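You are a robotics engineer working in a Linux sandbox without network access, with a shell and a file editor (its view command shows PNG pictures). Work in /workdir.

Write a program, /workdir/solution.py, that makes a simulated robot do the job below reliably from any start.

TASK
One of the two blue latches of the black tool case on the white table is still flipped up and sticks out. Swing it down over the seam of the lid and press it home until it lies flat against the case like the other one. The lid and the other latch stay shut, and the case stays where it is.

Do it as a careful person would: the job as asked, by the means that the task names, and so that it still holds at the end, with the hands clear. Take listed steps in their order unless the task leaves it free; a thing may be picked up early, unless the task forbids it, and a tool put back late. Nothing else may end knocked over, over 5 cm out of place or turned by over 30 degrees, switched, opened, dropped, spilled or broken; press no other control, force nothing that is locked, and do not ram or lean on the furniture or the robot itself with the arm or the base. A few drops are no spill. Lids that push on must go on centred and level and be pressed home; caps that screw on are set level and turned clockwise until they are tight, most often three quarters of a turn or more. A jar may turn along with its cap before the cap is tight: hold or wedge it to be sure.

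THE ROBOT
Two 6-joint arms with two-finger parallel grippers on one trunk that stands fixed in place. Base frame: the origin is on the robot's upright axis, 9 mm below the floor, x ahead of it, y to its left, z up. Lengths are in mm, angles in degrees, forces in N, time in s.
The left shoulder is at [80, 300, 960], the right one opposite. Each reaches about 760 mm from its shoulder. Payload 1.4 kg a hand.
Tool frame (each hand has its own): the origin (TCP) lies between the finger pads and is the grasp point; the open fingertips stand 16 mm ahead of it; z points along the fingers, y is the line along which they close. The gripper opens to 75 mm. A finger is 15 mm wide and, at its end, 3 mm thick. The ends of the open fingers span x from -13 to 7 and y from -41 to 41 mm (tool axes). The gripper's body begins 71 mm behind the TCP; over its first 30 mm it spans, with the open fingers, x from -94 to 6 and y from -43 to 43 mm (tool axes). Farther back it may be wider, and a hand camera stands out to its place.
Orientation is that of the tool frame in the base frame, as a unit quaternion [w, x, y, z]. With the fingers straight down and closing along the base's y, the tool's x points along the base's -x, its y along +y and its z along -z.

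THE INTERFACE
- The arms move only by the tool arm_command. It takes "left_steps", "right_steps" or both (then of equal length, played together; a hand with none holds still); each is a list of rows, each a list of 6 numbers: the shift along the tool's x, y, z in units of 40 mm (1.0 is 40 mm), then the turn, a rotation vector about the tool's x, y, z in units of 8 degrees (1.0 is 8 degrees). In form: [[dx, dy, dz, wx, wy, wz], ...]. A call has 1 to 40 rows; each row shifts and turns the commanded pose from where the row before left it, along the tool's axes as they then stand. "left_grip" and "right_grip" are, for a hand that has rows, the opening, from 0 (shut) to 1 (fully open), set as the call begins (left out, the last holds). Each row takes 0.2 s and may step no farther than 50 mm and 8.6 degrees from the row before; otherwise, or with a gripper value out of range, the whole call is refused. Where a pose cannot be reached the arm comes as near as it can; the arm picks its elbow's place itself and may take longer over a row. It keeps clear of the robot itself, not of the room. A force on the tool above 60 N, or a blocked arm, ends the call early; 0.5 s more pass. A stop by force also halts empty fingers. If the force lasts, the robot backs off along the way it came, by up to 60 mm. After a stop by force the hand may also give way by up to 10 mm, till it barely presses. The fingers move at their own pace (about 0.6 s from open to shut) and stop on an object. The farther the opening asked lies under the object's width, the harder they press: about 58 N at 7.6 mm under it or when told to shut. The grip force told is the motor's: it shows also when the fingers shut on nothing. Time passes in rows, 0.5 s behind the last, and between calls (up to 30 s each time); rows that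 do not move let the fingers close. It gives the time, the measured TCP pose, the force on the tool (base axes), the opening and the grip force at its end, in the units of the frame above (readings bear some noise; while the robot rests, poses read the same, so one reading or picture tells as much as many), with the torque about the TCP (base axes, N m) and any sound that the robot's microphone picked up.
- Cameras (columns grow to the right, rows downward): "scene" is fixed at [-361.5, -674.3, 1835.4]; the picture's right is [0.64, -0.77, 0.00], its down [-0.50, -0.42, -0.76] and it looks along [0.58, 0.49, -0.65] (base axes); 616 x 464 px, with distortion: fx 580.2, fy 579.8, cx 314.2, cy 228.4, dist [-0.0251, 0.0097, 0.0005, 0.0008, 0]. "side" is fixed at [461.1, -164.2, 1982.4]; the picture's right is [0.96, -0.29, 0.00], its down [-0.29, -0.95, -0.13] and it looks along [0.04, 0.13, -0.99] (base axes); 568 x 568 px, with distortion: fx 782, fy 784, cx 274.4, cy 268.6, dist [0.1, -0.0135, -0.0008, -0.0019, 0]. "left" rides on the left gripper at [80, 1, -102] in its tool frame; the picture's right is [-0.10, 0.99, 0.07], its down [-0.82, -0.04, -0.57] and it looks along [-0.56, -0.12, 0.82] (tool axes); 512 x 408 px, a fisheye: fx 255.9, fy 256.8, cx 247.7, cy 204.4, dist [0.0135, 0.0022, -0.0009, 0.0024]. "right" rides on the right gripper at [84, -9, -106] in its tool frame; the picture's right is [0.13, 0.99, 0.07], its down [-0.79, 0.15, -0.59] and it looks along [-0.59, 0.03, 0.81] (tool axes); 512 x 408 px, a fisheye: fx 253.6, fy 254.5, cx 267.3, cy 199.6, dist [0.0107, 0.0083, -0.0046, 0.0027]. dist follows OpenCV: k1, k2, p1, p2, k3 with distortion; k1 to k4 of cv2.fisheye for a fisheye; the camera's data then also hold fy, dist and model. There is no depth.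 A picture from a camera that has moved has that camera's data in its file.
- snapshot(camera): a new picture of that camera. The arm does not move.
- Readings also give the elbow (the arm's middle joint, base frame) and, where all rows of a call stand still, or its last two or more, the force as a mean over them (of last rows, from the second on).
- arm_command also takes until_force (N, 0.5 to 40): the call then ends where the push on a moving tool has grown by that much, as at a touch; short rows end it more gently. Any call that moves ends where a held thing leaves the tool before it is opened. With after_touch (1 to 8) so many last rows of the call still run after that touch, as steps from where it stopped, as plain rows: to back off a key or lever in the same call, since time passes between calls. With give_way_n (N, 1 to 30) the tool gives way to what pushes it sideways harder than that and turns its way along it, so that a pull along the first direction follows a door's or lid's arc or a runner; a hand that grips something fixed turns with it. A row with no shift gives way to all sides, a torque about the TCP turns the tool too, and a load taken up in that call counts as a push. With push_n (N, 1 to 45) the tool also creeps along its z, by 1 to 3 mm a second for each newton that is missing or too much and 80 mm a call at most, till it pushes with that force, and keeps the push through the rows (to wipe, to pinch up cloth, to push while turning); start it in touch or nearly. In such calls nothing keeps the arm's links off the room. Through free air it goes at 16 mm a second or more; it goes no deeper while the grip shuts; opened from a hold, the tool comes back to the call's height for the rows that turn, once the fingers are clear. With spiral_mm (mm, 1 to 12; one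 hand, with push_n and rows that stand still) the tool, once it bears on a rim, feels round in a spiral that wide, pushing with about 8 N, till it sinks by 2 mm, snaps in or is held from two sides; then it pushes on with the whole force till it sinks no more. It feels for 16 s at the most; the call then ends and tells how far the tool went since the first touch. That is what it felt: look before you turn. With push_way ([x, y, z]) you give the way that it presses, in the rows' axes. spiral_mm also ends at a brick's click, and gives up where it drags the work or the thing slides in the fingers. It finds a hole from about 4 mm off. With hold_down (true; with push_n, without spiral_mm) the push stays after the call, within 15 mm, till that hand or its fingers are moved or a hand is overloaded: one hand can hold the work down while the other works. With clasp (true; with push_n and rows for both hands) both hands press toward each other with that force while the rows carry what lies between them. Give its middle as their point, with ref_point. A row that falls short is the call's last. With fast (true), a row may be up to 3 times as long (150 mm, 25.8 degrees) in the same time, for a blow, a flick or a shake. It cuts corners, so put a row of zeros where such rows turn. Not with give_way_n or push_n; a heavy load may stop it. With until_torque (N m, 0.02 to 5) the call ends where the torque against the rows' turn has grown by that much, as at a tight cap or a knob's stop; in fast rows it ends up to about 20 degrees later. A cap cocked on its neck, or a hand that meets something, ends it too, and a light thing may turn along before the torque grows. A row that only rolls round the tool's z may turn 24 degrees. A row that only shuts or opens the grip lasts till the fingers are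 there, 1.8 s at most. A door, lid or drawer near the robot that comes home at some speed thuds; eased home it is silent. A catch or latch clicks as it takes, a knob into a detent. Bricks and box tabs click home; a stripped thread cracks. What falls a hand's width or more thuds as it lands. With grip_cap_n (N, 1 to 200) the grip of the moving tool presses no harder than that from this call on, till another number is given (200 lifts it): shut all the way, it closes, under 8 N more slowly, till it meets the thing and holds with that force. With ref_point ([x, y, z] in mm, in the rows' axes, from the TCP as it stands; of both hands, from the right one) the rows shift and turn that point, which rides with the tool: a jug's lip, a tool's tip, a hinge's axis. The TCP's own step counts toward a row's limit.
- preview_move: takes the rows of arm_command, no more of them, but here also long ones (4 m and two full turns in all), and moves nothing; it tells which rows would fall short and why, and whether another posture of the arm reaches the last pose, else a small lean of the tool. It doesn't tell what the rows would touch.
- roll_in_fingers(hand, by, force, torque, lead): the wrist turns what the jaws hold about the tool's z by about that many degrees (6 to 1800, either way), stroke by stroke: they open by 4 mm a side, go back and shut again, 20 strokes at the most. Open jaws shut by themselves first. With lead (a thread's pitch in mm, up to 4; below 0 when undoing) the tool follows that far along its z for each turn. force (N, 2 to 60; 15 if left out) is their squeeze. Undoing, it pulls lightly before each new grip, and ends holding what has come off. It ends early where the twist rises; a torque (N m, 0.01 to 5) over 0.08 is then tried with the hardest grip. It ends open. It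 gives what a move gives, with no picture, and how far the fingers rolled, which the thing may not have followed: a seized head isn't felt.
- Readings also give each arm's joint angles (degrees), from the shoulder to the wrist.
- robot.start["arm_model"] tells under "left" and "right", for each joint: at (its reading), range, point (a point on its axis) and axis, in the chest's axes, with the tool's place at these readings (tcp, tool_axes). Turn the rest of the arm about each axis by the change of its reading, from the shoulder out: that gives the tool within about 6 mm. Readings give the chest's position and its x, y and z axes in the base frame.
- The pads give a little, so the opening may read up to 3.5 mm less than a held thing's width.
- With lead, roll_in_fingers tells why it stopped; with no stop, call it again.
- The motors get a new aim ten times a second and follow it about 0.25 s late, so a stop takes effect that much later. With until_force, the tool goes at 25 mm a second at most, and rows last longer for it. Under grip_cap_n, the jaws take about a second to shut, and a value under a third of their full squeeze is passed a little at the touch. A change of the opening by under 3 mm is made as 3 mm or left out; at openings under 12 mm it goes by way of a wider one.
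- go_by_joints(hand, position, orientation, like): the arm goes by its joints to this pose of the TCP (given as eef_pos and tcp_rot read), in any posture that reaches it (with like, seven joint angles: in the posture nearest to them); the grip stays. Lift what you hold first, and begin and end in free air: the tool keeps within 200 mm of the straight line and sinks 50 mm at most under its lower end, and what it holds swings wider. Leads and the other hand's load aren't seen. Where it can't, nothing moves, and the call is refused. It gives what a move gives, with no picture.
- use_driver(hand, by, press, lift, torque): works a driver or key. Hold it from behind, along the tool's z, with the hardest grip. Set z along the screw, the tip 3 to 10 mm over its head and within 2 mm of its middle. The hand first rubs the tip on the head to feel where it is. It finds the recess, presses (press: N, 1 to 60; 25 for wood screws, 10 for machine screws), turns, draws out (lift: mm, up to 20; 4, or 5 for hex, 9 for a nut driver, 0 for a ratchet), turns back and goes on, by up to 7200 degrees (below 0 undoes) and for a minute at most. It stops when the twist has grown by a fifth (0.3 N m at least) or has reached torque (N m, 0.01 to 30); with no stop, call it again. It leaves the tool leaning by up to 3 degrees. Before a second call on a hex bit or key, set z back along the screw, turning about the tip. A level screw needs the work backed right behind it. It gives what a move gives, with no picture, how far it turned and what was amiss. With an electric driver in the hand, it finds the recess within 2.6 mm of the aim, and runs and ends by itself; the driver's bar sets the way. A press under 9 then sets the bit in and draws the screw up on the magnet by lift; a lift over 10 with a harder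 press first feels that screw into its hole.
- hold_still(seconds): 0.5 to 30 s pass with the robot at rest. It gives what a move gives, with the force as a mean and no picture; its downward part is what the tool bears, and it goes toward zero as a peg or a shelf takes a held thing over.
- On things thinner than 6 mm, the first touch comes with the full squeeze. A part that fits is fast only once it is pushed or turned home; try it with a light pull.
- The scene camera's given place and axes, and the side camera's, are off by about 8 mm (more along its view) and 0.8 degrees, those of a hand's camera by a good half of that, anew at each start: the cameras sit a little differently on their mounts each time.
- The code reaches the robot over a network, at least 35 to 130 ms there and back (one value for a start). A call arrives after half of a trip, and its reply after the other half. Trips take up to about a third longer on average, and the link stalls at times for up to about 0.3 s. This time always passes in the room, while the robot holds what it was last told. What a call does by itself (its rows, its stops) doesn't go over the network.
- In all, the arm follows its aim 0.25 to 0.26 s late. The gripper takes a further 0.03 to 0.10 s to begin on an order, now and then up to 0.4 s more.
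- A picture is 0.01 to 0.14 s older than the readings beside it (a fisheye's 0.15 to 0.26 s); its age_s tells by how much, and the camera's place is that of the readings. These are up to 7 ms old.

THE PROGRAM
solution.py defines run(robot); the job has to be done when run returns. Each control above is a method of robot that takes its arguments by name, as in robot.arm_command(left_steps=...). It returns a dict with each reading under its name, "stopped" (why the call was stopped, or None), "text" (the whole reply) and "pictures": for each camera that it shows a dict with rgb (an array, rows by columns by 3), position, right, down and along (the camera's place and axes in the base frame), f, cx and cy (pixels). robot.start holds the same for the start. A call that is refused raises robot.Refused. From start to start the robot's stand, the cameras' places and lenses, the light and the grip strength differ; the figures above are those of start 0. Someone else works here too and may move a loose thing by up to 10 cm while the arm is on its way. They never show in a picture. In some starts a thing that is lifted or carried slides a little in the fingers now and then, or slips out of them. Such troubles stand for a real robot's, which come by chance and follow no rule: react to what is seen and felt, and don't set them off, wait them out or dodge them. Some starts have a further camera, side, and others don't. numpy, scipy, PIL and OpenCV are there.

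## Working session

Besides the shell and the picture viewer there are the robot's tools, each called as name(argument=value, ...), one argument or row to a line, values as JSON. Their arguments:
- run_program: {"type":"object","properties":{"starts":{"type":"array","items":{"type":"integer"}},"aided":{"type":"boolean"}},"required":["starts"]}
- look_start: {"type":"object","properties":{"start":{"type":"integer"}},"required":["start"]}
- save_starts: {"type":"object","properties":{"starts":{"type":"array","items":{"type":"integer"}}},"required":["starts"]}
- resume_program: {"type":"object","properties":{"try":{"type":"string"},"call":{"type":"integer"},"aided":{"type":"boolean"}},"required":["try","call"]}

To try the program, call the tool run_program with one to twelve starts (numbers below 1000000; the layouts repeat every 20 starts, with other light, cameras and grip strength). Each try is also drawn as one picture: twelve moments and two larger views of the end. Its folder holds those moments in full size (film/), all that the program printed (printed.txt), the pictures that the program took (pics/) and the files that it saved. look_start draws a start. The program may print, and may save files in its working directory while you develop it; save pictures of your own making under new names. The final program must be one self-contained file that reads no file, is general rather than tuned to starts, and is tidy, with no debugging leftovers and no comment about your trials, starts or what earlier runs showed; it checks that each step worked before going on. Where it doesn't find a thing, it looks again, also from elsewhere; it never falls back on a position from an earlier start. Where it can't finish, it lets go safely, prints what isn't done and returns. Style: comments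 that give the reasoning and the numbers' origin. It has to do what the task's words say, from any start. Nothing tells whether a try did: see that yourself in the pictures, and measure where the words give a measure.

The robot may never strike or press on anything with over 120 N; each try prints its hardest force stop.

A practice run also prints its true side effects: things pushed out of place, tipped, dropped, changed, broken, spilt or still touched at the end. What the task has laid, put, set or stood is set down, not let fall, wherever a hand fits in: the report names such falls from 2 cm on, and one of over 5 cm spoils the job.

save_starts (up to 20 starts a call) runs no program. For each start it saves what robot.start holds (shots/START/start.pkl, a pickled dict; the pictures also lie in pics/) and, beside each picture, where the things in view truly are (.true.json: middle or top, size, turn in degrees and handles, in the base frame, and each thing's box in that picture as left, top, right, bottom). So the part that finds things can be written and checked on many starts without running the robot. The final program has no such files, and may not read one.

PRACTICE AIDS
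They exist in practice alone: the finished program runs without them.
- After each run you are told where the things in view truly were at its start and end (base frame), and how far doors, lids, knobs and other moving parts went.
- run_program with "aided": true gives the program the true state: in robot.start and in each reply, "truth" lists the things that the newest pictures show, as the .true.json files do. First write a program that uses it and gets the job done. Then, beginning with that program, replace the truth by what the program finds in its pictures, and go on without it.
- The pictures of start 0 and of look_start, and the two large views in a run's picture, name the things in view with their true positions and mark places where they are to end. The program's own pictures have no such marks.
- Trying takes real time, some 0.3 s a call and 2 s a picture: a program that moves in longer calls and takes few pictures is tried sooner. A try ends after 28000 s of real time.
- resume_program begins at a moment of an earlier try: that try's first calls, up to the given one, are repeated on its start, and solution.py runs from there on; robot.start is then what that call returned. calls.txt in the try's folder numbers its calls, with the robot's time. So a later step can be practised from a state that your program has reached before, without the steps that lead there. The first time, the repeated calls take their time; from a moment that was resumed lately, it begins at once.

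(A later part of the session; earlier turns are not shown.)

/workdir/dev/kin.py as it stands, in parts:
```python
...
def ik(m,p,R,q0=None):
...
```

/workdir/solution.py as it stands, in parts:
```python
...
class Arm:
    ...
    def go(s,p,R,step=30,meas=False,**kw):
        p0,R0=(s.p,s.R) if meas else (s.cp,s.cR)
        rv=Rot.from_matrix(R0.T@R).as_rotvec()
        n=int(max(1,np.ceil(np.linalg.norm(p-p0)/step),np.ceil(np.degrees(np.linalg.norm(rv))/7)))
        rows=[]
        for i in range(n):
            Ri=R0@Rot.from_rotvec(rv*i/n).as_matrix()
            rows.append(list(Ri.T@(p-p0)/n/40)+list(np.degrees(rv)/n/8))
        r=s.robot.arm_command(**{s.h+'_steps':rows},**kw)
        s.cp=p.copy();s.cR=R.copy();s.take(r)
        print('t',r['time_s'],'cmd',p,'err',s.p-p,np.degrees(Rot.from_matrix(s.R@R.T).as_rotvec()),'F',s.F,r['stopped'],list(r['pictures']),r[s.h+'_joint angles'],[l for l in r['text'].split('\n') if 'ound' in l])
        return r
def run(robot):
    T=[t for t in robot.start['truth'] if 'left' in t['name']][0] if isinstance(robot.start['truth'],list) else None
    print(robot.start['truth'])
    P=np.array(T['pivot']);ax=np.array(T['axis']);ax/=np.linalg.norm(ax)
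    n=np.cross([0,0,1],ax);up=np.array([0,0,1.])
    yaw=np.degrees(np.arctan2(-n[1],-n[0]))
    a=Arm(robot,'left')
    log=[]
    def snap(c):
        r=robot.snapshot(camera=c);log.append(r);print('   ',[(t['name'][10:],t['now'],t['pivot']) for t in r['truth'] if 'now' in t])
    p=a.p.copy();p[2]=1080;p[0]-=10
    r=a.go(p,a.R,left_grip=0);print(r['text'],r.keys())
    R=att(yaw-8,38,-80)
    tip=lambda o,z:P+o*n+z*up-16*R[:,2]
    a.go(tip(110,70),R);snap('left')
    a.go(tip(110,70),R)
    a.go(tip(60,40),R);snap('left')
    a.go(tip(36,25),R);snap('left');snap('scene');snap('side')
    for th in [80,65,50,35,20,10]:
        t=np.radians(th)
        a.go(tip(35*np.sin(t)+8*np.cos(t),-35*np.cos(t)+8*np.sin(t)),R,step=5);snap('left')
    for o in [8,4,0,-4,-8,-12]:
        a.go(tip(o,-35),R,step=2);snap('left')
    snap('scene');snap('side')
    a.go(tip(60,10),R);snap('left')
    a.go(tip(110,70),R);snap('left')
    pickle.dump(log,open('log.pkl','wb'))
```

View /workdir/dev/z.png

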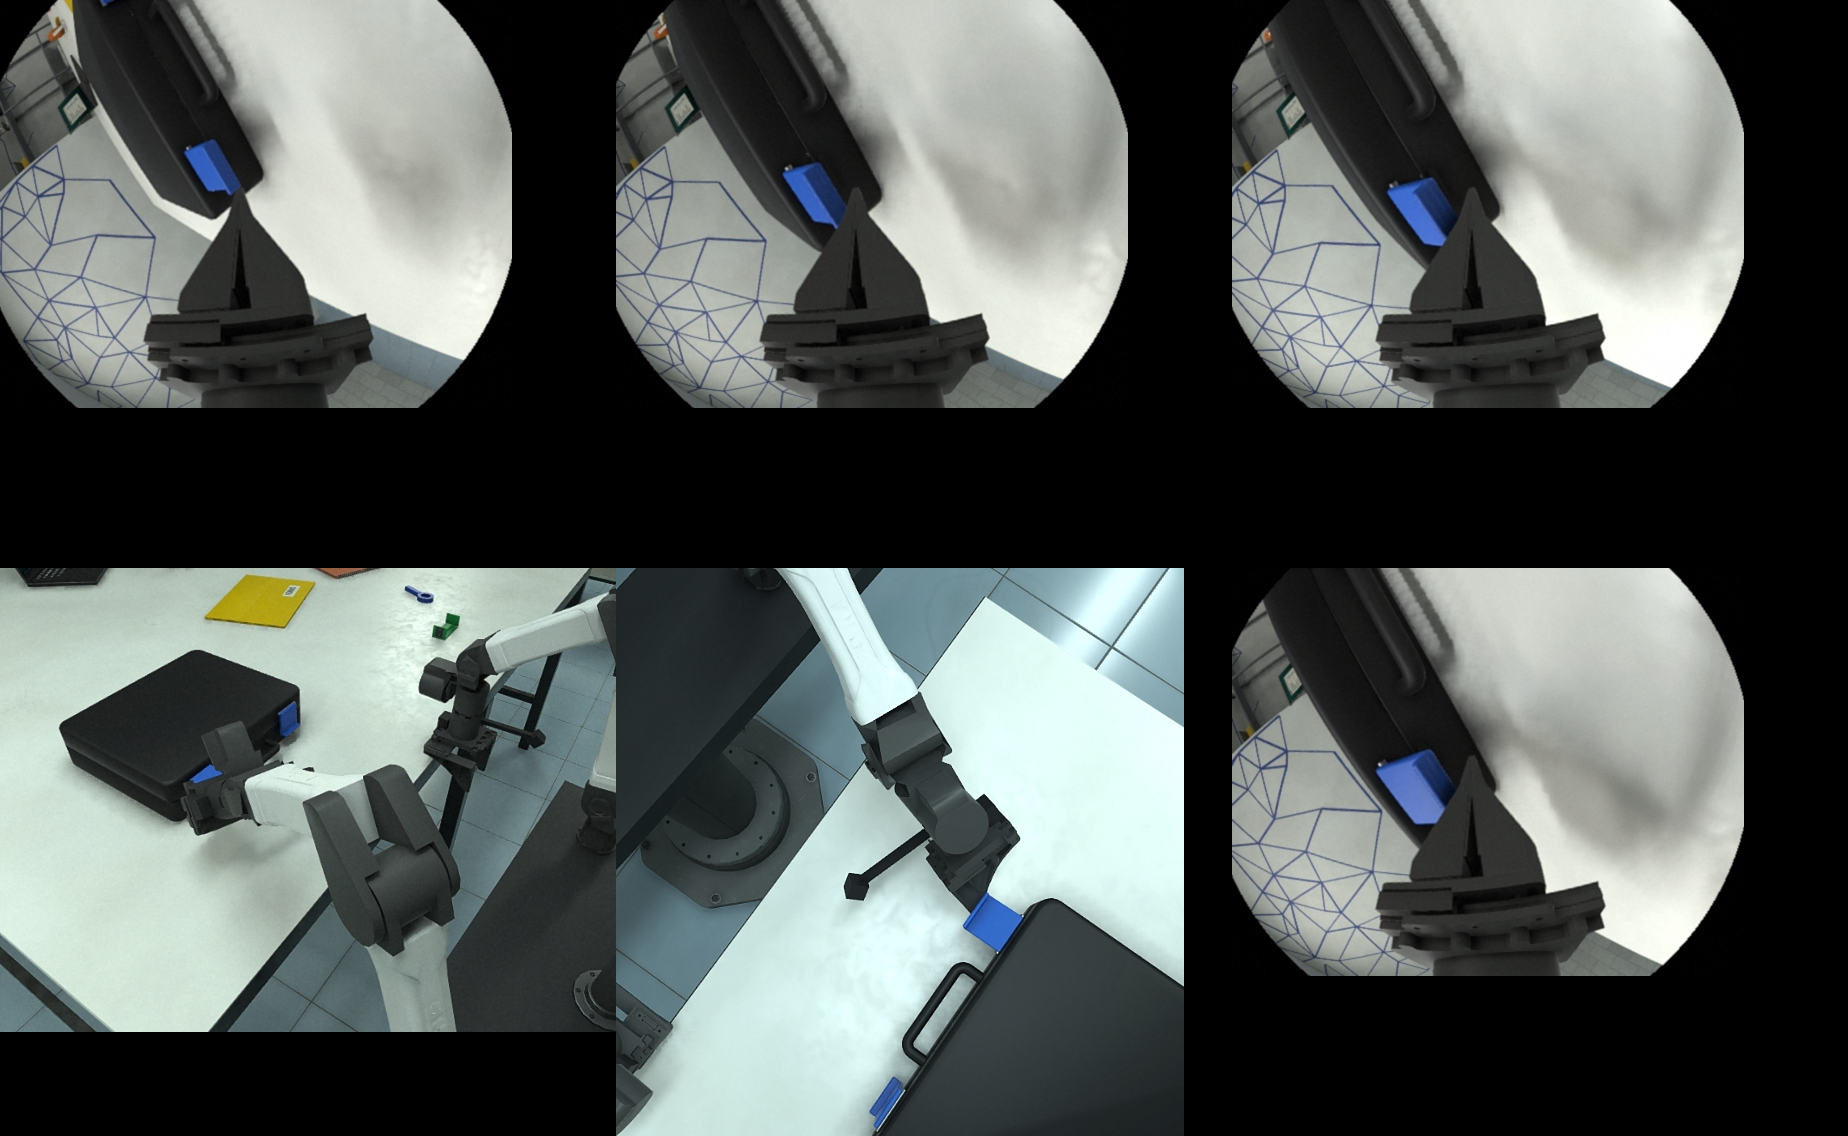

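```bash
cd /workdir; python3 - <<'E'
s=open('solution.py').read()
s=s.replace("p[2]=1080;p[0]-=10","p[2]=1020;p[0]-=10").replace(";print(r['text'],r.keys())","").replace("    print(robot.start['truth'])\n","")
s=s.replace("[l for l in r['text'].split('\\n') if 'ound' in l]","[l for l in r['text'].split('\\n') if not l.startswith(('left_','right_','chest','time','left joints'))]").replace(",list(r['pictures']),r[s.h+'_joint angles']","")
s=s.replace("[(t['name'][10:],t['now'],t['pivot']) for t in r['truth'] if 'now' in t]","[(t['now'],t['pivot']) for t in r['truth'] if 'left' in t['name']]")
s=s.replace("    a.go(tip(110,70),R)\n","")
open('solution.py','w').write(s)
E
```

```text
(no output)
```

run_program(
  starts=[1,2,5,7],
  aided=true,
)

```text
start 1: the program ran to its end; ended at 23 s after 39 calls; force stops 0; side effects: none; picture: runs/003_start1/film.png
truly, at the start (base frame, mm): tool case left latch middle [607.0, 105.0, 978.0], turned to 80.0 degrees (shut 0.0, open 80.0); tool case right latch middle [649.0, -133.0, 953.0], turned to -0.0 degrees (shut 0.0, open 80.0)
truly, at the end (base frame, mm): tool case left latch middle [639.0, 110.0, 953.0], turned to 4.8 degrees (shut 0.0, open 80.0); tool case right latch middle [654.0, -130.0, 953.0], turned to -0.0 degrees (shut 0.0, open 80.0); tool case lid middle [806.0, -2.0, 987.0], turned to -0.0 degrees (shut 0.0, open 60.0); tool case middle [785.0, -3.0, 930.0], turned -87.0 degrees
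truly, parts that move: tool case left latch turns from 0 (shut) to 80 (open) degrees: 80 at the start, 3.9 to 80 on the way, 4.8 at the end; tool case right latch turns from 0 (shut) to 80 (open) degrees: -0 at the start, -0 to -0 on the way, -0 at the end; tool case lid turns from 0 (shut) to 60 (open) degrees: -0 at the start, -0 to -0 on the way, -0 at the end
t 1.6 cmd [ 289.3  245.6 1020. ] err [ 0.8  1.  -3.4] [ 0.   0.8 -0.1] F [-1.1  0.3 -2.6] None []
t 4.7 cmd [ 511.7  100.2 1059.9] err [-1.8  2.9  1.4] [ 0.1  0.3 -0.2] F [1.6 0.4 1.9] None []
    [(80.0, [634.0, 107.0, 980.0])]
t 5.7 cmd [ 561.6  103.7 1029.9] err [-4.4  1.1 -0.7] [-0.   0.4  0.3] F [ 0.2 -0.1 -0.2] None []
    [(80.0, [634.0, 107.0, 980.0])]
t 6.5 cmd [ 585.5  105.4 1014.9] err [-3.6  1.7 -1.6] [0.1 0.4 0.3] F [-7.4  3.1 -1.4] None []
    [(80.0, [634.0, 107.0, 980.0])]
    [(80.0, [634.0, 107.0, 980.0])]
    [(80.0, [634.0, 107.0, 980.0])]
t 8.2 cmd [585.7 105.4 991.7] err [0.8 0.1 8. ] [-0.4 -0.8  0.2] F [-0.9 -1.1  1.7] None []
    [(78.3, [634.0, 107.0, 980.0])]
t 9.2 cmd [586.4 105.4 982.3] err [ 1.1 -0.5 10.1] [-0.6 -1.   0.2] F [-0.7 -1.5  2. ] None []
    [(70.4, [634.0, 107.0, 980.0])]
t 10.2 cmd [589.5 105.6 973.5] err [ 0.3 -0.5  9.9] [-0.5 -0.9  0.3] F [-0.8 -1.2  2.3] None []
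    [(59.6, [634.0, 107.0, 980.0])]
t 11.2 cmd [594.9 106.  965.8] err [-1.  -0.7  7. ] [-0.5 -0.7  0.2] F [-2.6  0.8  1.7] None []
    [(42.1, [634.0, 107.0, 980.0])]
t 12.3 cmd [602.  106.5 959.7] err [-2.5 -0.2  3.5] [-0.4 -0.1  0.1] F [-5.7  2.6  0.2] None []
    [(26.5, [634.0, 107.0, 980.0])]
t 13.3 cmd [607.5 106.9 956.8] err [-2.2 -0.1  2.4] [-0.3 -0.1  0. ] F [-5.9  1.5 -1. ] None []
    [(15.8, [634.0, 107.0, 980.0])]
t 14.7 cmd [613.4 107.3 954.9] err [-1.1  0.5  2.1] [-0.2 -0.2  0.3] F [-8.8  2.5 -1. ] None []
    [(4.9, [634.0, 107.0, 980.0])]
t 15.9 cmd [617.4 107.6 954.9] err [-4.7 -1.3  0.9] [-0.2  0.2 -0.3] F [-7.2  2.5 -0.7] None []
    [(4.4, [634.0, 107.0, 980.0])]
t 17.1 cmd [621.4 107.9 954.9] err [-7.5 -3.6  0.6] [-0.4  0.9 -0.9] F [-11.8   3.5  -0.9] None []
    [(3.9, [634.0, 107.0, 980.0])]
t 18.3 cmd [625.4 108.2 954.9] err [-8.2 -5.3  0.8] [-0.5  1.1 -1. ] F [-8.8  2.1  0.3] None []
    [(3.9, [637.0, 108.0, 980.0])]
t 19.5 cmd [629.4 108.4 954.9] err [-10.1  -6.6   0.9] [-0.5  1.3 -1.4] F [-9.1  1.6 -0.2] None []
    [(3.9, [639.0, 108.0, 980.0])]
t 20.7 cmd [633.4 108.7 954.9] err [-9.2 -6.9  0.8] [-0.5  1.3 -1.3] F [-9.6  1.7  0.7] None []
    [(4.0, [644.0, 110.0, 980.0])]
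    [(4.0, [644.0, 110.0, 980.0])]
    [(4.0, [644.0, 110.0, 980.0])]
t 22.0 cmd [561.6 103.7 999.9] err [ 2.9 -1.2 -0.2] [-0.3 -0.3 -0.3] F [ 5.7 -1.9  0.4] None []
    [(4.8, [644.0, 110.0, 980.0])]
t 23.2 cmd [ 511.7  100.2 1059.9] err [ 1.4  0.  -4.2] [ 0.   0.4 -0.3] F [ 3.5 -1.3 -0.2] None []
    [(4.8, [644.0, 110.0, 980.0])]

start 2: the program ran to its end; ended at 26 s after 39 calls; force stops 0; side effects: none; picture: runs/003_start2/film.png
truly, at the start (base frame, mm): tool case left latch middle [598.0, 78.0, 981.0], turned to 80.0 degrees (shut 0.0, open 80.0); tool case right latch middle [635.0, -160.0, 956.0], turned to -0.0 degrees (shut 0.0, open 80.0)
truly, at the end (base frame, mm): tool case left latch middle [643.0, 82.0, 956.0], turned to 5.0 degrees (shut 0.0, open 80.0); tool case right latch middle [646.0, -158.0, 956.0], turned to -0.0 degrees (shut 0.0, open 80.0); tool case lid middle [804.0, -38.0, 990.0], turned to -0.0 degrees (shut 0.0, open 60.0); tool case middle [784.0, -38.0, 933.0], turned -90.0 degrees
truly, parts that move: tool case left latch turns from 0 (shut) to 80 (open) degrees: 80 at the start, 4.8 to 80 on the way, 5 at the end; tool case right latch turns from 0 (shut) to 80 (open) degrees: -0 at the start, -0 to -0 on the way, -0 at the end; tool case lid turns from 0 (shut) to 60 (open) degrees: -0 at the start, -0 to -0 on the way, -0 at the end
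t 1.3 cmd [ 229.1  461.9 1020. ] err [ 0.7 -0.4  0.7] [-0.3  0.3  0.1] F [3.  1.4 1.2] None []
t 5.3 cmd [ 502.6   74.6 1062.9] err [-3.5  3.5 -2.4] [ 0.   0.4 -0.2] F [-5.3  5.4 -4.3] None []
    [(80.0, [625.0, 79.0, 983.0])]
t 6.5 cmd [ 552.5   77.1 1032.9] err [-5.   0.2  0.7] [-0.   0.3  0.1] F [-5.4  2.7 -1.9] None []
    [(80.0, [625.0, 79.0, 983.0])]
t 7.4 cmd [ 576.5   78.3 1017.9] err [-5.  -0.1  0.6] [-0.   0.4  0.3] F [-9.7  3.3 -2.5] None []
    [(80.0, [625.0, 79.0, 983.0])]
    [(80.0, [625.0, 79.0, 983.0])]
    [(80.0, [625.0, 79.0, 983.0])]
t 9.4 cmd [576.6  78.3 994.7] err [-0.1 -1.6  9.9] [-0.5 -0.8  0.2] F [ 0.7 -0.9  3.2] None []
    [(74.5, [625.0, 79.0, 983.0])]
t 10.6 cmd [577.4  78.4 985.3] err [ 0.4 -2.  11.5] [-0.7 -1.1  0.2] F [-0.8 -1.1  2.9] None []
    [(62.1, [625.0, 79.0, 983.0])]
t 11.7 cmd [580.5  78.5 976.5] err [ 0.8 -2.3 11.9] [-0.7 -1.1  0.2] F [ 3.4 -2.1  2.1] None []
    [(46.1, [625.0, 79.0, 983.0])]
t 12.8 cmd [585.8  78.8 968.8] err [ 0.2 -2.1  8.5] [-0.6 -0.9  0.2] F [-0.1 -0.8  2.2] None []
    [(28.5, [625.0, 79.0, 983.0])]
t 14.0 cmd [593.   79.2 962.7] err [-0.9 -1.2  5.9] [-0.6 -0.7  0.2] F [-2.4  0.8  3. ] None []
    [(14.1, [625.0, 79.0, 983.0])]
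t 15.1 cmd [598.5  79.4 959.8] err [-0.7 -0.7  6.1] [-0.6 -0.8  0.4] F [-6.3  2.  -0.6] None []
    [(5.0, [625.0, 79.0, 983.0])]
t 16.7 cmd [604.5  79.7 957.9] err [-3.3 -1.9  7.7] [-0.7 -0.7 -0. ] F [-6.5  1.4  0.3] None []
    [(4.8, [628.0, 80.0, 983.0])]
t 18.1 cmd [608.4  79.9 957.9] err [-2.5 -1.9  8. ] [-0.7 -0.8 -0.1] F [-6.1  1.9 -0.9] None []
    [(4.9, [632.0, 80.0, 983.0])]
t 19.3 cmd [612.4  80.1 957.9] err [-3.2 -2.7  7.9] [-0.6 -0.6 -0.2] F [-6.3  2.2  0.2] None []
    [(4.8, [636.0, 80.0, 983.0])]
t 20.4 cmd [616.4  80.3 957.9] err [-3.2 -3.1  7.9] [-0.5 -0.5 -0.2] F [-9.6  2.2 -0.6] None []
    [(4.8, [639.0, 81.0, 983.0])]
t 21.9 cmd [620.4  80.5 957.9] err [-3.  -2.8  8.2] [-0.6 -0.6 -0.2] F [-8.2  2.3 -0.4] None []
    [(4.9, [643.0, 81.0, 983.0])]
t 23.0 cmd [624.4  80.7 957.9] err [-2.5 -3.4  7.8] [-0.6 -0.6 -0.2] F [-9.5  3.  -0.2] None []
    [(4.8, [648.0, 81.0, 983.0])]
    [(4.8, [648.0, 81.0, 983.0])]
    [(4.8, [648.0, 81.0, 983.0])]
t 24.6 cmd [ 552.5   77.1 1002.9] err [ 4.3 -1.9 -1.1] [-0.3 -0.2 -0.1] F [ 5.6 -2.8  0.3] None []
    [(5.0, [648.0, 82.0, 983.0])]
t 25.9 cmd [ 502.6   74.6 1062.9] err [ 2.2 -3.5  0.6] [-0.3 -0.  -0.2] F [ 4.8 -2.1  1.6] None []
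    [(5.0, [648.0, 82.0, 983.0])]

start 5: the program ran to its end; ended at 26 s after 39 calls; force stops 0; side effects: none; picture: runs/003_start5/film.png
truly, at the start (base frame, mm): tool case left latch middle [596.0, 55.0, 966.0], turned to 80.0 degrees (shut 0.0, open 80.0); tool case right latch middle [642.0, -182.0, 941.0], turned to -0.0 degrees (shut 0.0, open 80.0)
truly, at the end (base frame, mm): tool case left latch middle [626.0, 60.0, 942.0], turned to 4.8 degrees (shut 0.0, open 80.0); tool case right latch middle [646.0, -179.0, 941.0], turned to -0.0 degrees (shut 0.0, open 80.0); tool case lid middle [795.0, -48.0, 976.0], turned to -0.0 degrees (shut 0.0, open 60.0); tool case middle [775.0, -50.0, 918.0], turned -86.0 degrees
truly, parts that move: tool case left latch turns from 0 (shut) to 80 (open) degrees: 80 at the start, 3.9 to 80 on the way, 4.8 at the end; tool case right latch turns from 0 (shut) to 80 (open) degrees: -0 at the start, -0 to -0 on the way, -0 at the end; tool case lid turns from 0 (shut) to 60 (open) degrees: -0 at the start, -0 to -0 on the way, -0 at the end
t 1.3 cmd [ 227.8  461.6 1020. ] err [ 1.3 -0.3  0.3] [-0.2  0.2 -0. ] F [3.8 1.2 1.6] None []
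t 5.3 cmd [ 500.9   47.8 1047.9] err [-2.6  2.4  1.3] [ 0.2  0.1 -0.2] F [-6.1  5.9 -4.3] None []
    [(80.0, [623.0, 57.0, 968.0])]
t 6.5 cmd [ 550.6   52.3 1017.9] err [-4.1  1.2  2.4] [0.2 0.  0.2] F [-6.1  2.8 -2.3] None []
    [(80.0, [623.0, 57.0, 968.0])]
t 7.4 cmd [ 574.6   54.4 1002.9] err [-3.2  2.3  1.5] [0.2 0.1 0.3] F [-6.8  2.7 -1.3] None []
    [(80.0, [623.0, 57.0, 968.0])]
    [(80.0, [623.0, 57.0, 968.0])]
    [(80.0, [623.0, 57.0, 968.0])]
t 9.3 cmd [574.7  54.4 979.7] err [-0.3 -0.6  9.3] [-0.2 -0.9  0.3] F [-0.6  0.1  2. ] None []
    [(79.4, [623.0, 57.0, 968.0])]
t 10.4 cmd [575.4  54.5 970.3] err [ 1.1 -0.5 11.4] [-0.5 -1.1  0.3] F [-2.3  1.5  1.3] None []
    [(71.7, [623.0, 57.0, 968.0])]
t 11.5 cmd [578.6  54.8 961.5] err [ 0.4 -1.8 11.5] [-0.5 -1.1  0.3] F [-1.  -0.3  2.4] None []
    [(61.7, [623.0, 57.0, 968.0])]
t 12.6 cmd [583.9  55.2 953.8] err [-0.2 -1.5  7.9] [-0.4 -0.9  0.3] F [-3.4  1.1  1.1] None []
    [(42.8, [623.0, 57.0, 968.0])]
t 13.7 cmd [591.   55.9 947.7] err [-2.6 -0.6  5.9] [-0.3 -0.5  0.2] F [-5.2  1.1 -0.2] None []
    [(28.8, [623.0, 57.0, 968.0])]
t 14.8 cmd [596.5  56.4 944.8] err [-3.2 -0.9  3.2] [-0.1 -0.2  0.2] F [-5.7  1.6 -0.5] None []
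    [(17.9, [623.0, 57.0, 968.0])]
t 16.4 cmd [602.4  56.9 942.9] err [-2.8 -0.6  3. ] [-0.2 -0.3  0.1] F [-5.8  1.9  0. ] None []
    [(4.9, [623.0, 57.0, 968.0])]
t 17.6 cmd [606.4  57.3 942.9] err [-4.7 -2.7  2.6] [-0.2 -0.1 -0.1] F [-5.6  2.  -1.6] None []
    [(4.6, [623.0, 57.0, 968.0])]
t 18.9 cmd [610.4  57.6 942.9] err [-7.3 -4.6  0.8] [-0.1  0.7 -0.9] F [-8.6  2.1  0.2] None []
    [(4.0, [623.0, 57.0, 968.0])]
t 20.2 cmd [614.4  58.  942.9] err [-10.   -7.5   0.5] [-0.1  1.2 -1.4] F [-13.1   3.9   1.3] None []
    [(3.9, [624.0, 58.0, 968.0])]
t 21.5 cmd [618.4  58.3 942.9] err [-11.4  -8.4   0.7] [-0.2  1.4 -1.7] F [-9.7  2.4 -0.4] None []
    [(3.9, [626.0, 59.0, 968.0])]
t 22.6 cmd [622.4  58.7 942.9] err [-10.7  -7.4   0.6] [-0.2  1.4 -1.6] F [-12.6   3.3  -1.8] None []
    [(4.0, [631.0, 60.0, 968.0])]
    [(4.0, [631.0, 60.0, 968.0])]
    [(4.0, [631.0, 60.0, 968.0])]
t 24.2 cmd [550.6  52.3 987.9] err [ 5.6 -1.8  1.8] [-0.2 -0.3 -0.3] F [ 5.4 -3.   0.3] None []
    [(4.8, [631.0, 60.0, 968.0])]
t 25.5 cmd [ 500.9   47.8 1047.9] err [ 2.7 -2.9 -2.5] [ 0.   0.1 -0.1] F [ 5.7 -2.7  0.1] None []
    [(4.8, [631.0, 60.0, 968.0])]

start 7: the program ran to its end; ended at 23 s after 39 calls; force stops 0; side effects: none; picture: runs/003_start7/film.png
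truly, at the start (base frame, mm): tool case left latch middle [572.0, 37.0, 974.0], turned to 80.0 degrees (shut 0.0, open 80.0); tool case right latch middle [602.0, -202.0, 950.0], turned to -0.0 degrees (shut 0.0, open 80.0)
truly, at the end (base frame, mm): tool case left latch middle [601.0, 40.0, 950.0], turned to 4.5 degrees (shut 0.0, open 80.0); tool case right latch middle [605.0, -200.0, 950.0], turned to -0.0 degrees (shut 0.0, open 80.0); tool case lid middle [763.0, -79.0, 984.0], turned to -0.0 degrees (shut 0.0, open 60.0); tool case middle [742.0, -79.0, 926.0], turned -89.0 degrees
truly, parts that move: tool case left latch turns from 0 (shut) to 80 (open) degrees: 80 at the start, 3.5 to 80 on the way, 4.5 at the end; tool case right latch turns from 0 (shut) to 80 (open) degrees: -0 at the start, -0 to -0 on the way, -0 at the end; tool case lid turns from 0 (shut) to 60 (open) degrees: -0 at the start, -0 to -0 on the way, -0 at the end
t 0.8 cmd [ 227.   461.8 1020. ] err [ 2.9  0.  -0.4] [-0.5  0.5  0. ] F [2.8 1.3 1.9] None []
t 4.7 cmd [ 476.5   36.1 1055.9] err [-4.9  2.4 -1.3] [ 0.1  0.6 -0.5] F [-4.5  4.7 -3.1] None []
    [(80.0, [599.0, 38.0, 976.0])]
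t 5.7 cmd [ 526.5   37.6 1025.9] err [-4.6 -0.1  0.9] [-0.1  0.3 -0.1] F [-6.9  4.2 -1.9] None []
    [(80.0, [599.0, 38.0, 976.0])]
t 6.5 cmd [ 550.5   38.3 1010.9] err [-3.5  0.5 -0.9] [ 0.2  0.6 -0. ] F [-5.5  2.8 -1.7] None []
    [(80.0, [599.0, 38.0, 976.0])]
    [(80.0, [599.0, 38.0, 976.0])]
    [(80.0, [599.0, 38.0, 976.0])]
t 8.2 cmd [550.6  38.3 987.7] err [ 0.1 -1.5  7.2] [-0.4 -0.4  0.1] F [0.1 0.2 1.5] None []
    [(80.0, [599.0, 38.0, 976.0])]
t 9.2 cmd [551.4  38.3 978.3] err [-0.6 -1.9  8.6] [-0.5 -0.5  0.1] F [ 0.6 -1.5  2.1] None []
    [(79.7, [599.0, 38.0, 976.0])]
t 10.1 cmd [554.5  38.4 969.5] err [-0.9 -3.1 10.9] [-0.7 -0.9  0.2] F [-0.1 -0.5  2.7] None []
    [(73.7, [599.0, 38.0, 976.0])]
t 11.1 cmd [559.9  38.6 961.8] err [-2.2 -2.9  8.4] [-0.5 -0.5  0. ] F [-2.1  0.6  1.4] None []
    [(57.6, [599.0, 38.0, 976.0])]
t 12.1 cmd [567.   38.8 955.7] err [-3.6 -2.8  5.2] [-0.4 -0.4 -0. ] F [-4.7  1.9  0.2] None []
    [(38.8, [599.0, 38.0, 976.0])]
t 13.1 cmd [572.5  39.  952.8] err [-4.8 -2.8  4.4] [-0.4 -0.1 -0.2] F [-4.2  2.  -1.5] None []
    [(27.8, [599.0, 38.0, 976.0])]
t 14.5 cmd [578.5  39.1 950.9] err [-2.8 -0.5  2. ] [-0.2 -0.2 -0.1] F [-5.1  2.1 -0.3] None []
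    [(4.7, [599.0, 38.0, 976.0])]
t 15.7 cmd [582.5  39.3 950.9] err [-3.8 -1.6  1.6] [-0.2  0.3 -0.1] F [-5.8  3.  -1.4] None []
    [(4.2, [599.0, 38.0, 976.0])]
t 16.9 cmd [586.5  39.4 950.9] err [-7.4 -3.6 -1.4] [ 0.   0.9 -0.9] F [-7.3  2.  -0.8] None []
    [(3.9, [599.0, 38.0, 976.0])]
t 18.1 cmd [590.5  39.5 950.9] err [-11.2  -5.1  -3.6] [ 0.3  1.6 -1.2] F [-7.2  1.4 -0.4] None []
    [(3.6, [599.0, 38.0, 976.0])]
t 19.3 cmd [594.5  39.6 950.9] err [-12.4  -6.2  -3.8] [ 0.3  1.9 -1.6] F [-7.   2.5 -0.4] None []
    [(3.5, [601.0, 39.0, 976.0])]
t 20.5 cmd [598.5  39.7 950.9] err [-12.4  -7.1  -4.2] [ 0.1  2.  -1.6] F [-7.9  1.3 -0.4] None []
    [(3.5, [605.0, 40.0, 976.0])]
    [(3.5, [605.0, 40.0, 976.0])]
    [(3.5, [605.0, 40.0, 976.0])]
t 21.8 cmd [526.5  37.6 995.9] err [ 2.3 -1.3 -1.6] [-0.3 -0.3 -0.5] F [ 5.4 -2.8  0.9] None []
    [(4.5, [605.0, 40.0, 976.0])]
t 23.0 cmd [ 476.5   36.1 1055.9] err [ 0.6  0.8 -9.2] [ 0.5  0.9 -0.5] F [-2.1  2.  -3.5] None []
    [(4.5, [605.0, 40.0, 976.0])]
```

```bash
cd /workdir; cat > dev/lib.py <<'E'
import pickle
import numpy as np
from scipy.spatial.transform import Rotation as Rot
np.set_printoptions(precision=1,suppress=True,linewidth=200)
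LOG=[]
def att(yaw,pitch,roll):
    R0=np.diag([-1.,1,-1])
    return Rot.from_euler('z',yaw,degrees=True).as_matrix()@Rot.from_euler('y',-(90-pitch),degrees=True).as_matrix()@R0@Rot.from_euler('z',roll,degrees=True).as_matrix()
class Arm:
    def __init__(s,robot,h):
        s.robot=robot;s.h=h;s.take(robot.start);s.cp=s.p.copy();s.cR=s.R.copy();s.m=robot.start['arm_model'][h]
    def take(s,r):
        s.r=r;s.p=np.array(r[s.h+'_eef_pos']);s.R=Rot.from_quat(r[s.h+'_tcp_rot'],scalar_first=True).as_matrix();s.F=np.array(r[s.h+'_ft_force']);s.T=np.array(r[s.h+'_ft_torque']);s.q=np.array(r[s.h+'_joint angles'])
    def fk(s,q):
        m=s.m;R=np.eye(3);t=np.zeros(3);P=[];A=[]
        for a,p,ax,qq in zip(m['at'],m['point'],m['axis'],q):
            p=np.array(p);P.append(R@p+t+[0,0,960]);A.append(R@ax)
            r=Rot.from_rotvec(np.radians(qq-a)*np.array(ax)).as_matrix()
            t=t+R@(p-r@p);R=R@r
        return R@np.array(m['tcp'])+t+[0,0,960],R@np.array(m['tool_axes']).T,np.array(P),np.array(A)
    def go(s,p,R,step=30,quiet=False,**kw):
        p0,R0=(s.cp,s.cR)
        rv=Rot.from_matrix(R0.T@R).as_rotvec()
        n=int(max(1,np.ceil(np.linalg.norm(p-p0)/step),np.ceil(np.degrees(np.linalg.norm(rv))/7)))
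        rows=[]
        for i in range(n):
            Ri=R0@Rot.from_rotvec(rv*i/n).as_matrix()
            rows.append(list(Ri.T@(p-p0)/n/40)+list(np.degrees(rv)/n/8))
        r=s.robot.arm_command(**{s.h+'_steps':rows},**kw)
        s.cp=p.copy();s.cR=R.copy();s.take(r)
        LOG.append(dict(h=s.h,cp=s.cp,cR=s.cR,r=r))
        if not quiet: s.show()
        return r
    def show(s):
        r=s.r
        print(s.h[0],r['time_s'],'p',s.p,'err',s.p-s.cp,np.degrees(Rot.from_matrix(s.R@s.cR.T).as_rotvec()),'F',s.F,r['stopped'] or '',extra(r))
def extra(r):
    return [l for l in r['text'].split('\n') if not l.startswith(('left_','right_','chest','time','left joints','right joints'))] or ''
E
cat dev/lib.py > solution.py; cat >> solution.py <<'E'
def run(robot):
    T=[t for t in robot.start['truth'] if 'left' in t['name']][0]
    P=np.array(T['pivot']);ax=np.array(T['axis']);ax/=np.linalg.norm(ax)
    n=np.cross([0,0,1],ax);up=np.array([0,0,1.])
    yaw=np.degrees(np.arctan2(-n[1],-n[0]))
    a=Arm(robot,'left');b=Arm(robot,'right')
    def snap(c):
        r=robot.snapshot(camera=c);print('   ',[(t['now'],t['pivot']) for t in r['truth'] if 'left' in t['name']])
    for h in (a,b):
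        p=h.p.copy();p[2]=1020;p[0]-=10
        h.go(p,h.R,**{h.h+'_grip':0})
    H=P-35*n-130*ax+12*up
    Rb=att(np.degrees(np.arctan2(H[1]+300,H[0]-60)),32,0)
    b.go(H+70*up+100*n-16*Rb[:,2],Rb);snap('right')
    b.go(H+30*up-16*Rb[:,2],Rb);snap('right')
    for d in [0,20,40,60,80,100,120]:
        b.go(H-d*up-16*Rb[:,2],Rb,step=5)
    snap('scene');snap('right')
    b.go(H+5*up-16*Rb[:,2],Rb,step=15)
    for i in range(3):
        r=robot.arm_command(right_steps=[[0]*6]*10,push_n=35,push_way=list(Rb.T@-up),hold_down=True);b.take(r);b.show()
    snap('scene');snap('side');snap('right')
    pickle.dump((LOG,robot.start['arm_model']),open('log.pkl','wb'))
E
```

```text
(no output)
```

run_program(
  starts=[1,3],
  aided=true,
)

```text
start 1: the program ran to its end; ended at 28 s after 22 calls; force stops 0; side effects: case lid is still touched; picture: runs/004_start1/film.png
truly, at the start (base frame, mm): tool case left latch middle [607.0, 105.0, 978.0], turned to 80.0 degrees (shut 0.0, open 80.0); tool case right latch middle [649.0, -133.0, 953.0], turned to -0.0 degrees (shut 0.0, open 80.0)
truly, at the end (base frame, mm): tool case left latch middle [607.0, 105.0, 978.0], turned to 79.8 degrees (shut 0.0, open 80.0); tool case lid middle [799.0, -1.0, 987.0], turned to -0.0 degrees (shut 0.0, open 60.0); tool case middle [778.0, -3.0, 930.0], turned -86.0 degrees; tool case right latch middle [649.0, -133.0, 953.0], turned to -0.0 degrees (shut 0.0, open 80.0)
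truly, parts that move: tool case left latch turns from 0 (shut) to 80 (open) degrees: 80 at the start, 79.8 to 80 on the way, 79.8 at the end; tool case right latch turns from 0 (shut) to 80 (open) degrees: -0 at the start, -0 to -0 on the way, -0 at the end; tool case lid turns from 0 (shut) to 60 (open) degrees: -0 at the start, -0 to -0 on the way, -0 at the end
l 1.6 p [ 289.7  246.6 1015.9] err [ 0.4  1.  -4.1] [ 0.   0.8 -0.1] F [ 2.4  0.1 -0.8]  
r 3.1 p [ 295.9 -297.9 1015.2] err [-0.4  0.4 -4.8] [-0.   1.1  0.2] F [-0.9  0.2 -3.2]  
r 6.3 p [ 562.5  -35.  1070.7] err [-3.4 -2.2  0.2] [-0.1  0.8 -0. ] F [-7.8 -4.6 -3.5]  
    [(80.0, [634.0, 107.0, 980.0])]
r 7.7 p [ 658.7  -23.9 1035.2] err [-6.9  1.9  4.7] [ 0.4 -0.3 -0.1] F [-5.  -1.2 -1.1]  ['right hand out of reach, approached as far as the arm can: row 4 (row 4: the arm is stretched; short by 6.0 mm and 0.0 degrees)']
    [(80.0, [634.0, 107.0, 980.0])]
r 9.5 p [ 664.6  -21.7 1015. ] err [-1.   4.1 14.5] [ 1.4 -2.4 -0.1] F [0.7 0.4 2.4]  
r 10.8 p [ 669.3  -19.3 1014.1] err [ 3.7  6.5 33.6] [ 2.6 -5.1 -0.3] F [6.4 3.1 4.9]  
r 12.2 p [ 675.7  -16.7 1012.6] err [10.1  9.1 52.1] [ 4.  -8.  -0.2] F [9.6 5.3 6.8]  
r 13.6 p [ 680.1  -14.9 1011.3] err [14.5 10.9 70.8] [  5.2 -10.6  -0.2] F [5.9 3.2 6.4]  
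r 14.9 p [ 685.1  -12.4 1009.5] err [19.5 13.4 89. ] [  6.4 -13.1  -0.2] F [1.5 1.3 8. ]  
r 16.3 p [ 689.3  -10.9 1008.5] err [ 23.7  14.9 108. ] [  7.5 -15.6  -0.2] F [5.3 3.4 8.8]  
r 17.6 p [ 692.7   -9.  1006.3] err [ 27.1  16.8 125.8] [  8.5 -17.8  -0.2] F [ 1.4  1.4 10.3]  
    [(79.9, [634.0, 107.0, 980.0])]
    [(79.9, [634.0, 107.0, 980.0])]
r 20.1 p [ 658.6  -25.5 1014.7] err [-7.   0.3  9.2] [ 0.5 -0.8 -0.3] F [-14.1  -6.   -5.1]  
r 22.6 p [ 678.8  -15.7 1011.6] err [13.2 10.1  6.1] [  4.8 -10.   -0.2] F [6.  2.6 6.9]  
r 25.2 p [ 691.8   -9.4 1006.8] err [26.2 16.4  1.3] [  8.1 -17.   -0.2] F [-0.7  0.4  9.1]  
r 27.7 p [ 707.8   -2.2 1001.1] err [42.2 23.6 -4.4] [ 11.9 -25.1  -0.2] F [-0.4  0.1 12.8]  
    [(79.8, [634.0, 107.0, 980.0])]
    [(79.8, [634.0, 107.0, 980.0])]
    [(79.8, [634.0, 107.0, 980.0])]

start 3: the program ran to its end; ended at 28 s after 22 calls; force stops 0; side effects: case is still touched; case lid is still touched; picture: runs/004_start3/film.png
truly, at the start (base frame, mm): tool case left latch middle [567.0, -86.0, 965.0], turned to 80.0 degrees (shut 0.0, open 80.0); tool case right latch middle [563.0, -327.0, 940.0], turned to -0.0 degrees (shut 0.0, open 80.0)
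truly, at the end (base frame, mm): tool case left latch middle [574.0, -87.0, 964.0], turned to 79.8 degrees (shut 0.0, open 80.0); tool case lid middle [746.0, -222.0, 974.0], turned to -0.0 degrees (shut 0.0, open 60.0); tool case middle [725.0, -220.0, 916.0], turned -95.0 degrees; tool case right latch middle [577.0, -328.0, 940.0], turned to -0.0 degrees (shut 0.0, open 80.0)
truly, parts that move: tool case left latch turns from 0 (shut) to 80 (open) degrees: 80 at the start, 79.8 to 80 on the way, 79.8 at the end; tool case right latch turns from 0 (shut) to 80 (open) degrees: -0 at the start, -0 to -0 on the way, -0 at the end; tool case lid turns from 0 (shut) to 60 (open) degrees: -0 at the start, -0 to -0 on the way, -0 at the end
l 1.3 p [ 298.4  302.3 1017.5] err [ 0.4 -0.1 -2.5] [-0.   0.6  0.1] F [4.2 0.1 1.9]  
r 2.5 p [ 227.6 -463.6 1018.8] err [ 0.4  0.1 -1.2] [ 0.2  0.5 -0.1] F [ 2.4 -1.3  1.7]  
r 5.7 p [ 497.2 -215.7 1057.9] err [-3.4 -2.8  1.4] [-0.2  0.2  0.1] F [ 0.2 -0.9  2.2]  
    [(80.0, [593.0, -89.0, 966.0])]
r 7.2 p [ 596.2 -221.9 1016.2] err [-3.8  2.1 -0.3] [-0.1  0.3 -0.3] F [-8.9 -0.1 -3.4]  
    [(80.0, [593.0, -89.0, 966.0])]
r 9.1 p [ 605.6 -221.4 1007.8] err [ 5.6  2.6 21.3] [ 0.6 -3.2 -0.2] F [0.5 1.1 3.3]  
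r 10.4 p [ 612.2 -220.9 1006.8] err [12.2  3.1 40.3] [ 1.1 -6.4 -0.2] F [1.5 0.8 5.3]  
r 11.8 p [ 620.3 -220.7 1005.5] err [20.3  3.3 59. ] [ 1.5 -9.9 -0. ] F [1.2 0.9 5.5]  
r 13.2 p [ 627.2 -218.6 1004. ] err [27.2  5.4 77.5] [  2.  -13.5  -0. ] F [-0.1 -1.1  8.1]  
r 14.6 p [ 635.8 -217.8 1002.7] err [35.8  6.2 96.2] [  2.6 -16.8  -0.1] F [-0.2 -0.1  9.5]  
r 15.9 p [ 642.3 -216.5 1000.1] err [ 42.3   7.5 113.6] [  3.  -19.8   0.1] F [-0.3  0.  10.2]  
r 17.3 p [ 650.  -216.2  998.3] err [ 50.    7.8 131.8] [  3.4 -23.1  -0.1] F [ 1.   0.4 12. ]  
    [(79.9, [593.0, -89.0, 966.0])]
    [(79.9, [593.0, -89.0, 966.0])]
r 19.8 p [ 607.6 -223.  1008.4] err [ 7.6  1.  16.9] [ 0.6 -3.7  0.1] F [-0.3 -0.2  0.5]  
r 22.4 p [ 624.4 -220.6 1004.3] err [24.4  3.4 12.8] [  1.9 -12.1  -0.1] F [-0.4  0.4  9. ]  
r 24.9 p [ 647.1 -217.3  998.6] err [47.1  6.7  7.1] [  3.3 -22.5   0. ] F [-0.9  0.1 11.2]  
r 27.5 p [ 663.4 -215.6  992.8] err [63.4  8.4  1.3] [  4.6 -31.4  -0.4] F [-8.3 -0.9 19.3]  
    [(79.8, [600.0, -89.0, 966.0])]
    [(79.8, [600.0, -89.0, 966.0])]
    [(79.8, [600.0, -89.0, 966.0])]
```

View /workdir/runs/004_start3/film.png

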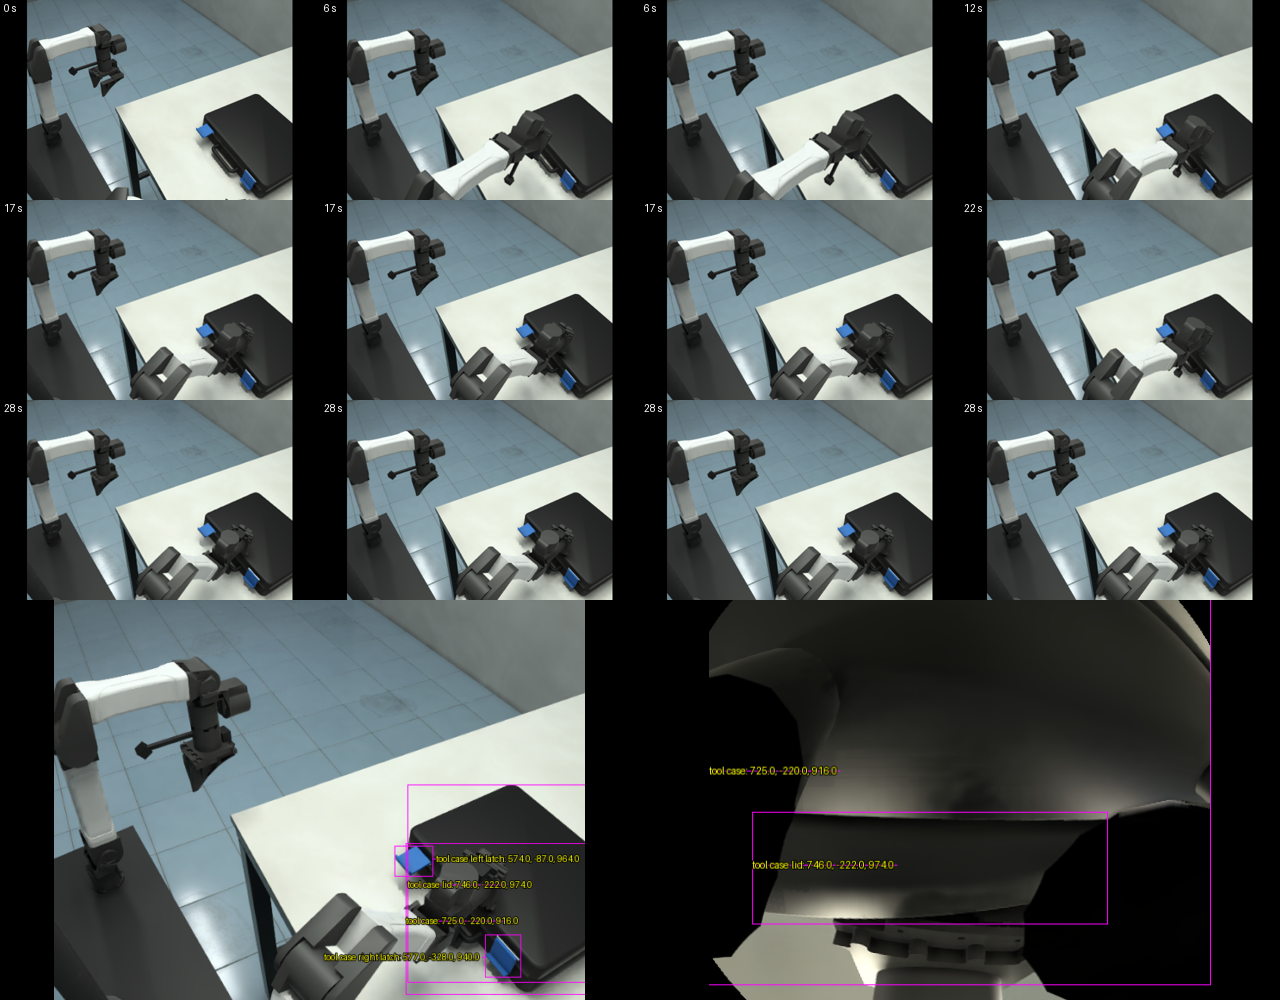

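```bash
cd /workdir; cat > dev/stiff.py <<'E'
import sys; sys.path.insert(0,'dev')
from kin import *
np.set_printoptions(precision=2,suppress=True,linewidth=220)
def jac(m,q):
    p,R=fk(m,q);J=np.zeros((6,7))
    for i in range(7):
        qq=np.array(q,float);qq[i]+=0.01;p2,R2=fk(m,qq)
        J[:3,i]=(p2-p)/1000/np.radians(.01);J[3:,i]=Rot.from_matrix(R2@R.T).as_rotvec()/np.radians(.01)
    return J
idx=[0,1,3,4,5,6]
if __name__=='__main__':
  for f in sys.argv[1:]:
    L,M=pickle.load(open(f+'/log.pkl','rb'))[:2]
    for e in L:
        h=e['h'];r=e['r'];m=M[h];q=np.array(r[h+'_joint angles'])
        p,R=fk(m,q)
        qc,err=ik(m,e['cp'],e['cR'],q)
        tau=jac(m,q).T@np.r_[r[h+'_ft_force'],r[h+'_ft_torque']]
        print(h[0],'fkerr',p-r[h+'_eef_pos'],'dq',(q-qc)[idx],'tau',tau[idx])
E
python3 dev/stiff.py runs/004_start3 runs/004_start1
```

```text
l fkerr [-0.15  0.12 -0.17] dq [-0.03  0.52  0.18 -0.08 -0.02  0.07] tau [-0.03 -0.13 -1.22 -0.89 -0.02  0.02]
r fkerr [-0.19  0.12  0.04] dq [ 0.06  0.41 -0.07  0.14  0.03  0.23] tau [ 0.17 -0.18 -0.89 -0.56  0.01 -0.06]
r fkerr [-0.04 -0.27  0.28] dq [-0.38 -0.79  0.29  0.63 -0.32 -0.27] tau [-0.29 -0.83 -0.85 -0.3   0.06 -0.11]
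r fkerr [-0.12  0.69 -0.11] dq [ 0.5  -0.54  0.54  0.39  0.61  0.41] tau [ 0.58  1.34  3.21  2.13 -0.14  0.09]
r fkerr [-0.25  0.73 -0.43] dq [ 0.3  -1.09 -1.01 -1.    0.21  0.31] tau [ 0.53 -1.69 -1.55 -0.7  -0.15  0.07]
r fkerr [-0.27  0.42 -0.52] dq [ 0.2  -2.08 -1.46 -2.86  0.11  0.21] tau [ 0.24 -2.71 -2.6  -1.21 -0.04  0.09]
r fkerr [-0.21 -0.3   0.12] dq [-0.   -2.88 -1.94 -5.18  0.01  0.21] tau [ 0.38 -2.91 -2.7  -1.28 -0.1   0.06]
r fkerr [ 0.04  0.33 -0.18] dq [ 0.2  -3.66 -1.97 -8.07  0.11  0.21] tau [-0.65 -4.48 -3.61 -1.7   0.2  -0.02]
r fkerr [ 0.07 -0.25 -0.19] dq [  0.1   -4.12  -2.86 -10.02   0.11   0.21] tau [-0.08 -5.44 -4.37 -2.17  0.05  0.02]
r fkerr [-0.06  0.39 -0.09] dq [  0.2   -4.86  -3.3  -11.85   0.11   0.21] tau [-0.   -5.96 -4.73 -2.43  0.02  0.02]
r fkerr [0.2  0.48 0.11] dq [  0.1   -5.34  -3.9  -14.17   0.01   0.21] tau [ 0.11 -6.92 -5.71 -2.9  -0.01  0.05]
r fkerr [-0.24  0.42  0.42] dq [-0.   -0.87  0.04 -2.98 -0.09  0.11] tau [-0.1  -0.31 -0.19 -0.08  0.03  0.01]
l fkerr [-0.17 -0.16 -0.08] dq [-0.23  0.66  0.43 -0.22 -0.1  -0.31] tau [-0.1   0.25 -0.38 -0.65  0.13 -0.05]
r fkerr [-0.1   0.11  0.29] dq [ 0.09  0.78  0.43 -0.06 -0.06 -0.05] tau [ 0.06  0.58  0.78  0.   -0.03 -0.  ]
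r fkerr [ 0.07 -0.19 -0.2 ] dq [-0.14 -0.42  0.1   1.05 -0.22  0.28] tau [-0.26  0.92  2.62  2.14  0.07  0.01]
r fkerr [ 0.07 -0.1   0.41] dq [ 0.45 -3.53  5.63 -2.08  0.4   0.6 ] tau [ 0.62  0.25  0.67  0.95 -0.14  0.07]
r fkerr [-0.02  0.3   0.37] dq [ 0.45 -3.05  4.35 -4.09  0.4   0.5 ] tau [ 0.01 -1.48 -1.1  -0.55  0.02  0.03]
r fkerr [-0.13  0.11  0.03] dq [ 0.45 -3.25  2.55 -5.01  0.4   0.6 ] tau [ 0.   -2.78 -2.96 -1.97  0.05  0.07]
r fkerr [-0.1   0.4   0.48] dq [ 0.45 -3.51  1.32 -6.81  0.4   0.5 ] tau [ 0.45 -3.84 -4.32 -2.81 -0.08  0.13]
r fkerr [-0.17  0.6   0.13] dq [ 0.45 -4.36  1.07 -8.61  0.4   0.5 ] tau [ 0.27 -3.9  -3.78 -2.18 -0.05  0.04]
r fkerr [-0.39  0.3  -0.28] dq [ 0.45 -4.9   0.21 -9.81  0.4   0.5 ] tau [ 0.3  -5.28 -4.01 -1.97 -0.01  0.04]
r fkerr [ 0.31 -0.26  0.37] dq [  0.35  -5.84  -0.04 -11.52   0.4    0.5 ] tau [ 0.54 -5.6  -4.92 -2.58 -0.09  0.11]
r fkerr [-0.16  0.52 -0.02] dq [  0.45  -6.81  -0.2  -12.69   0.4    0.5 ] tau [ 0.36 -6.97 -5.23 -2.59 -0.    0.09]
r fkerr [ 0.04  0.41 -0.51] dq [ 0.35 -4.14  6.42 -3.18  0.3   0.5 ] tau [ 0.19  2.29  3.68  3.27 -0.    0.1 ]
```

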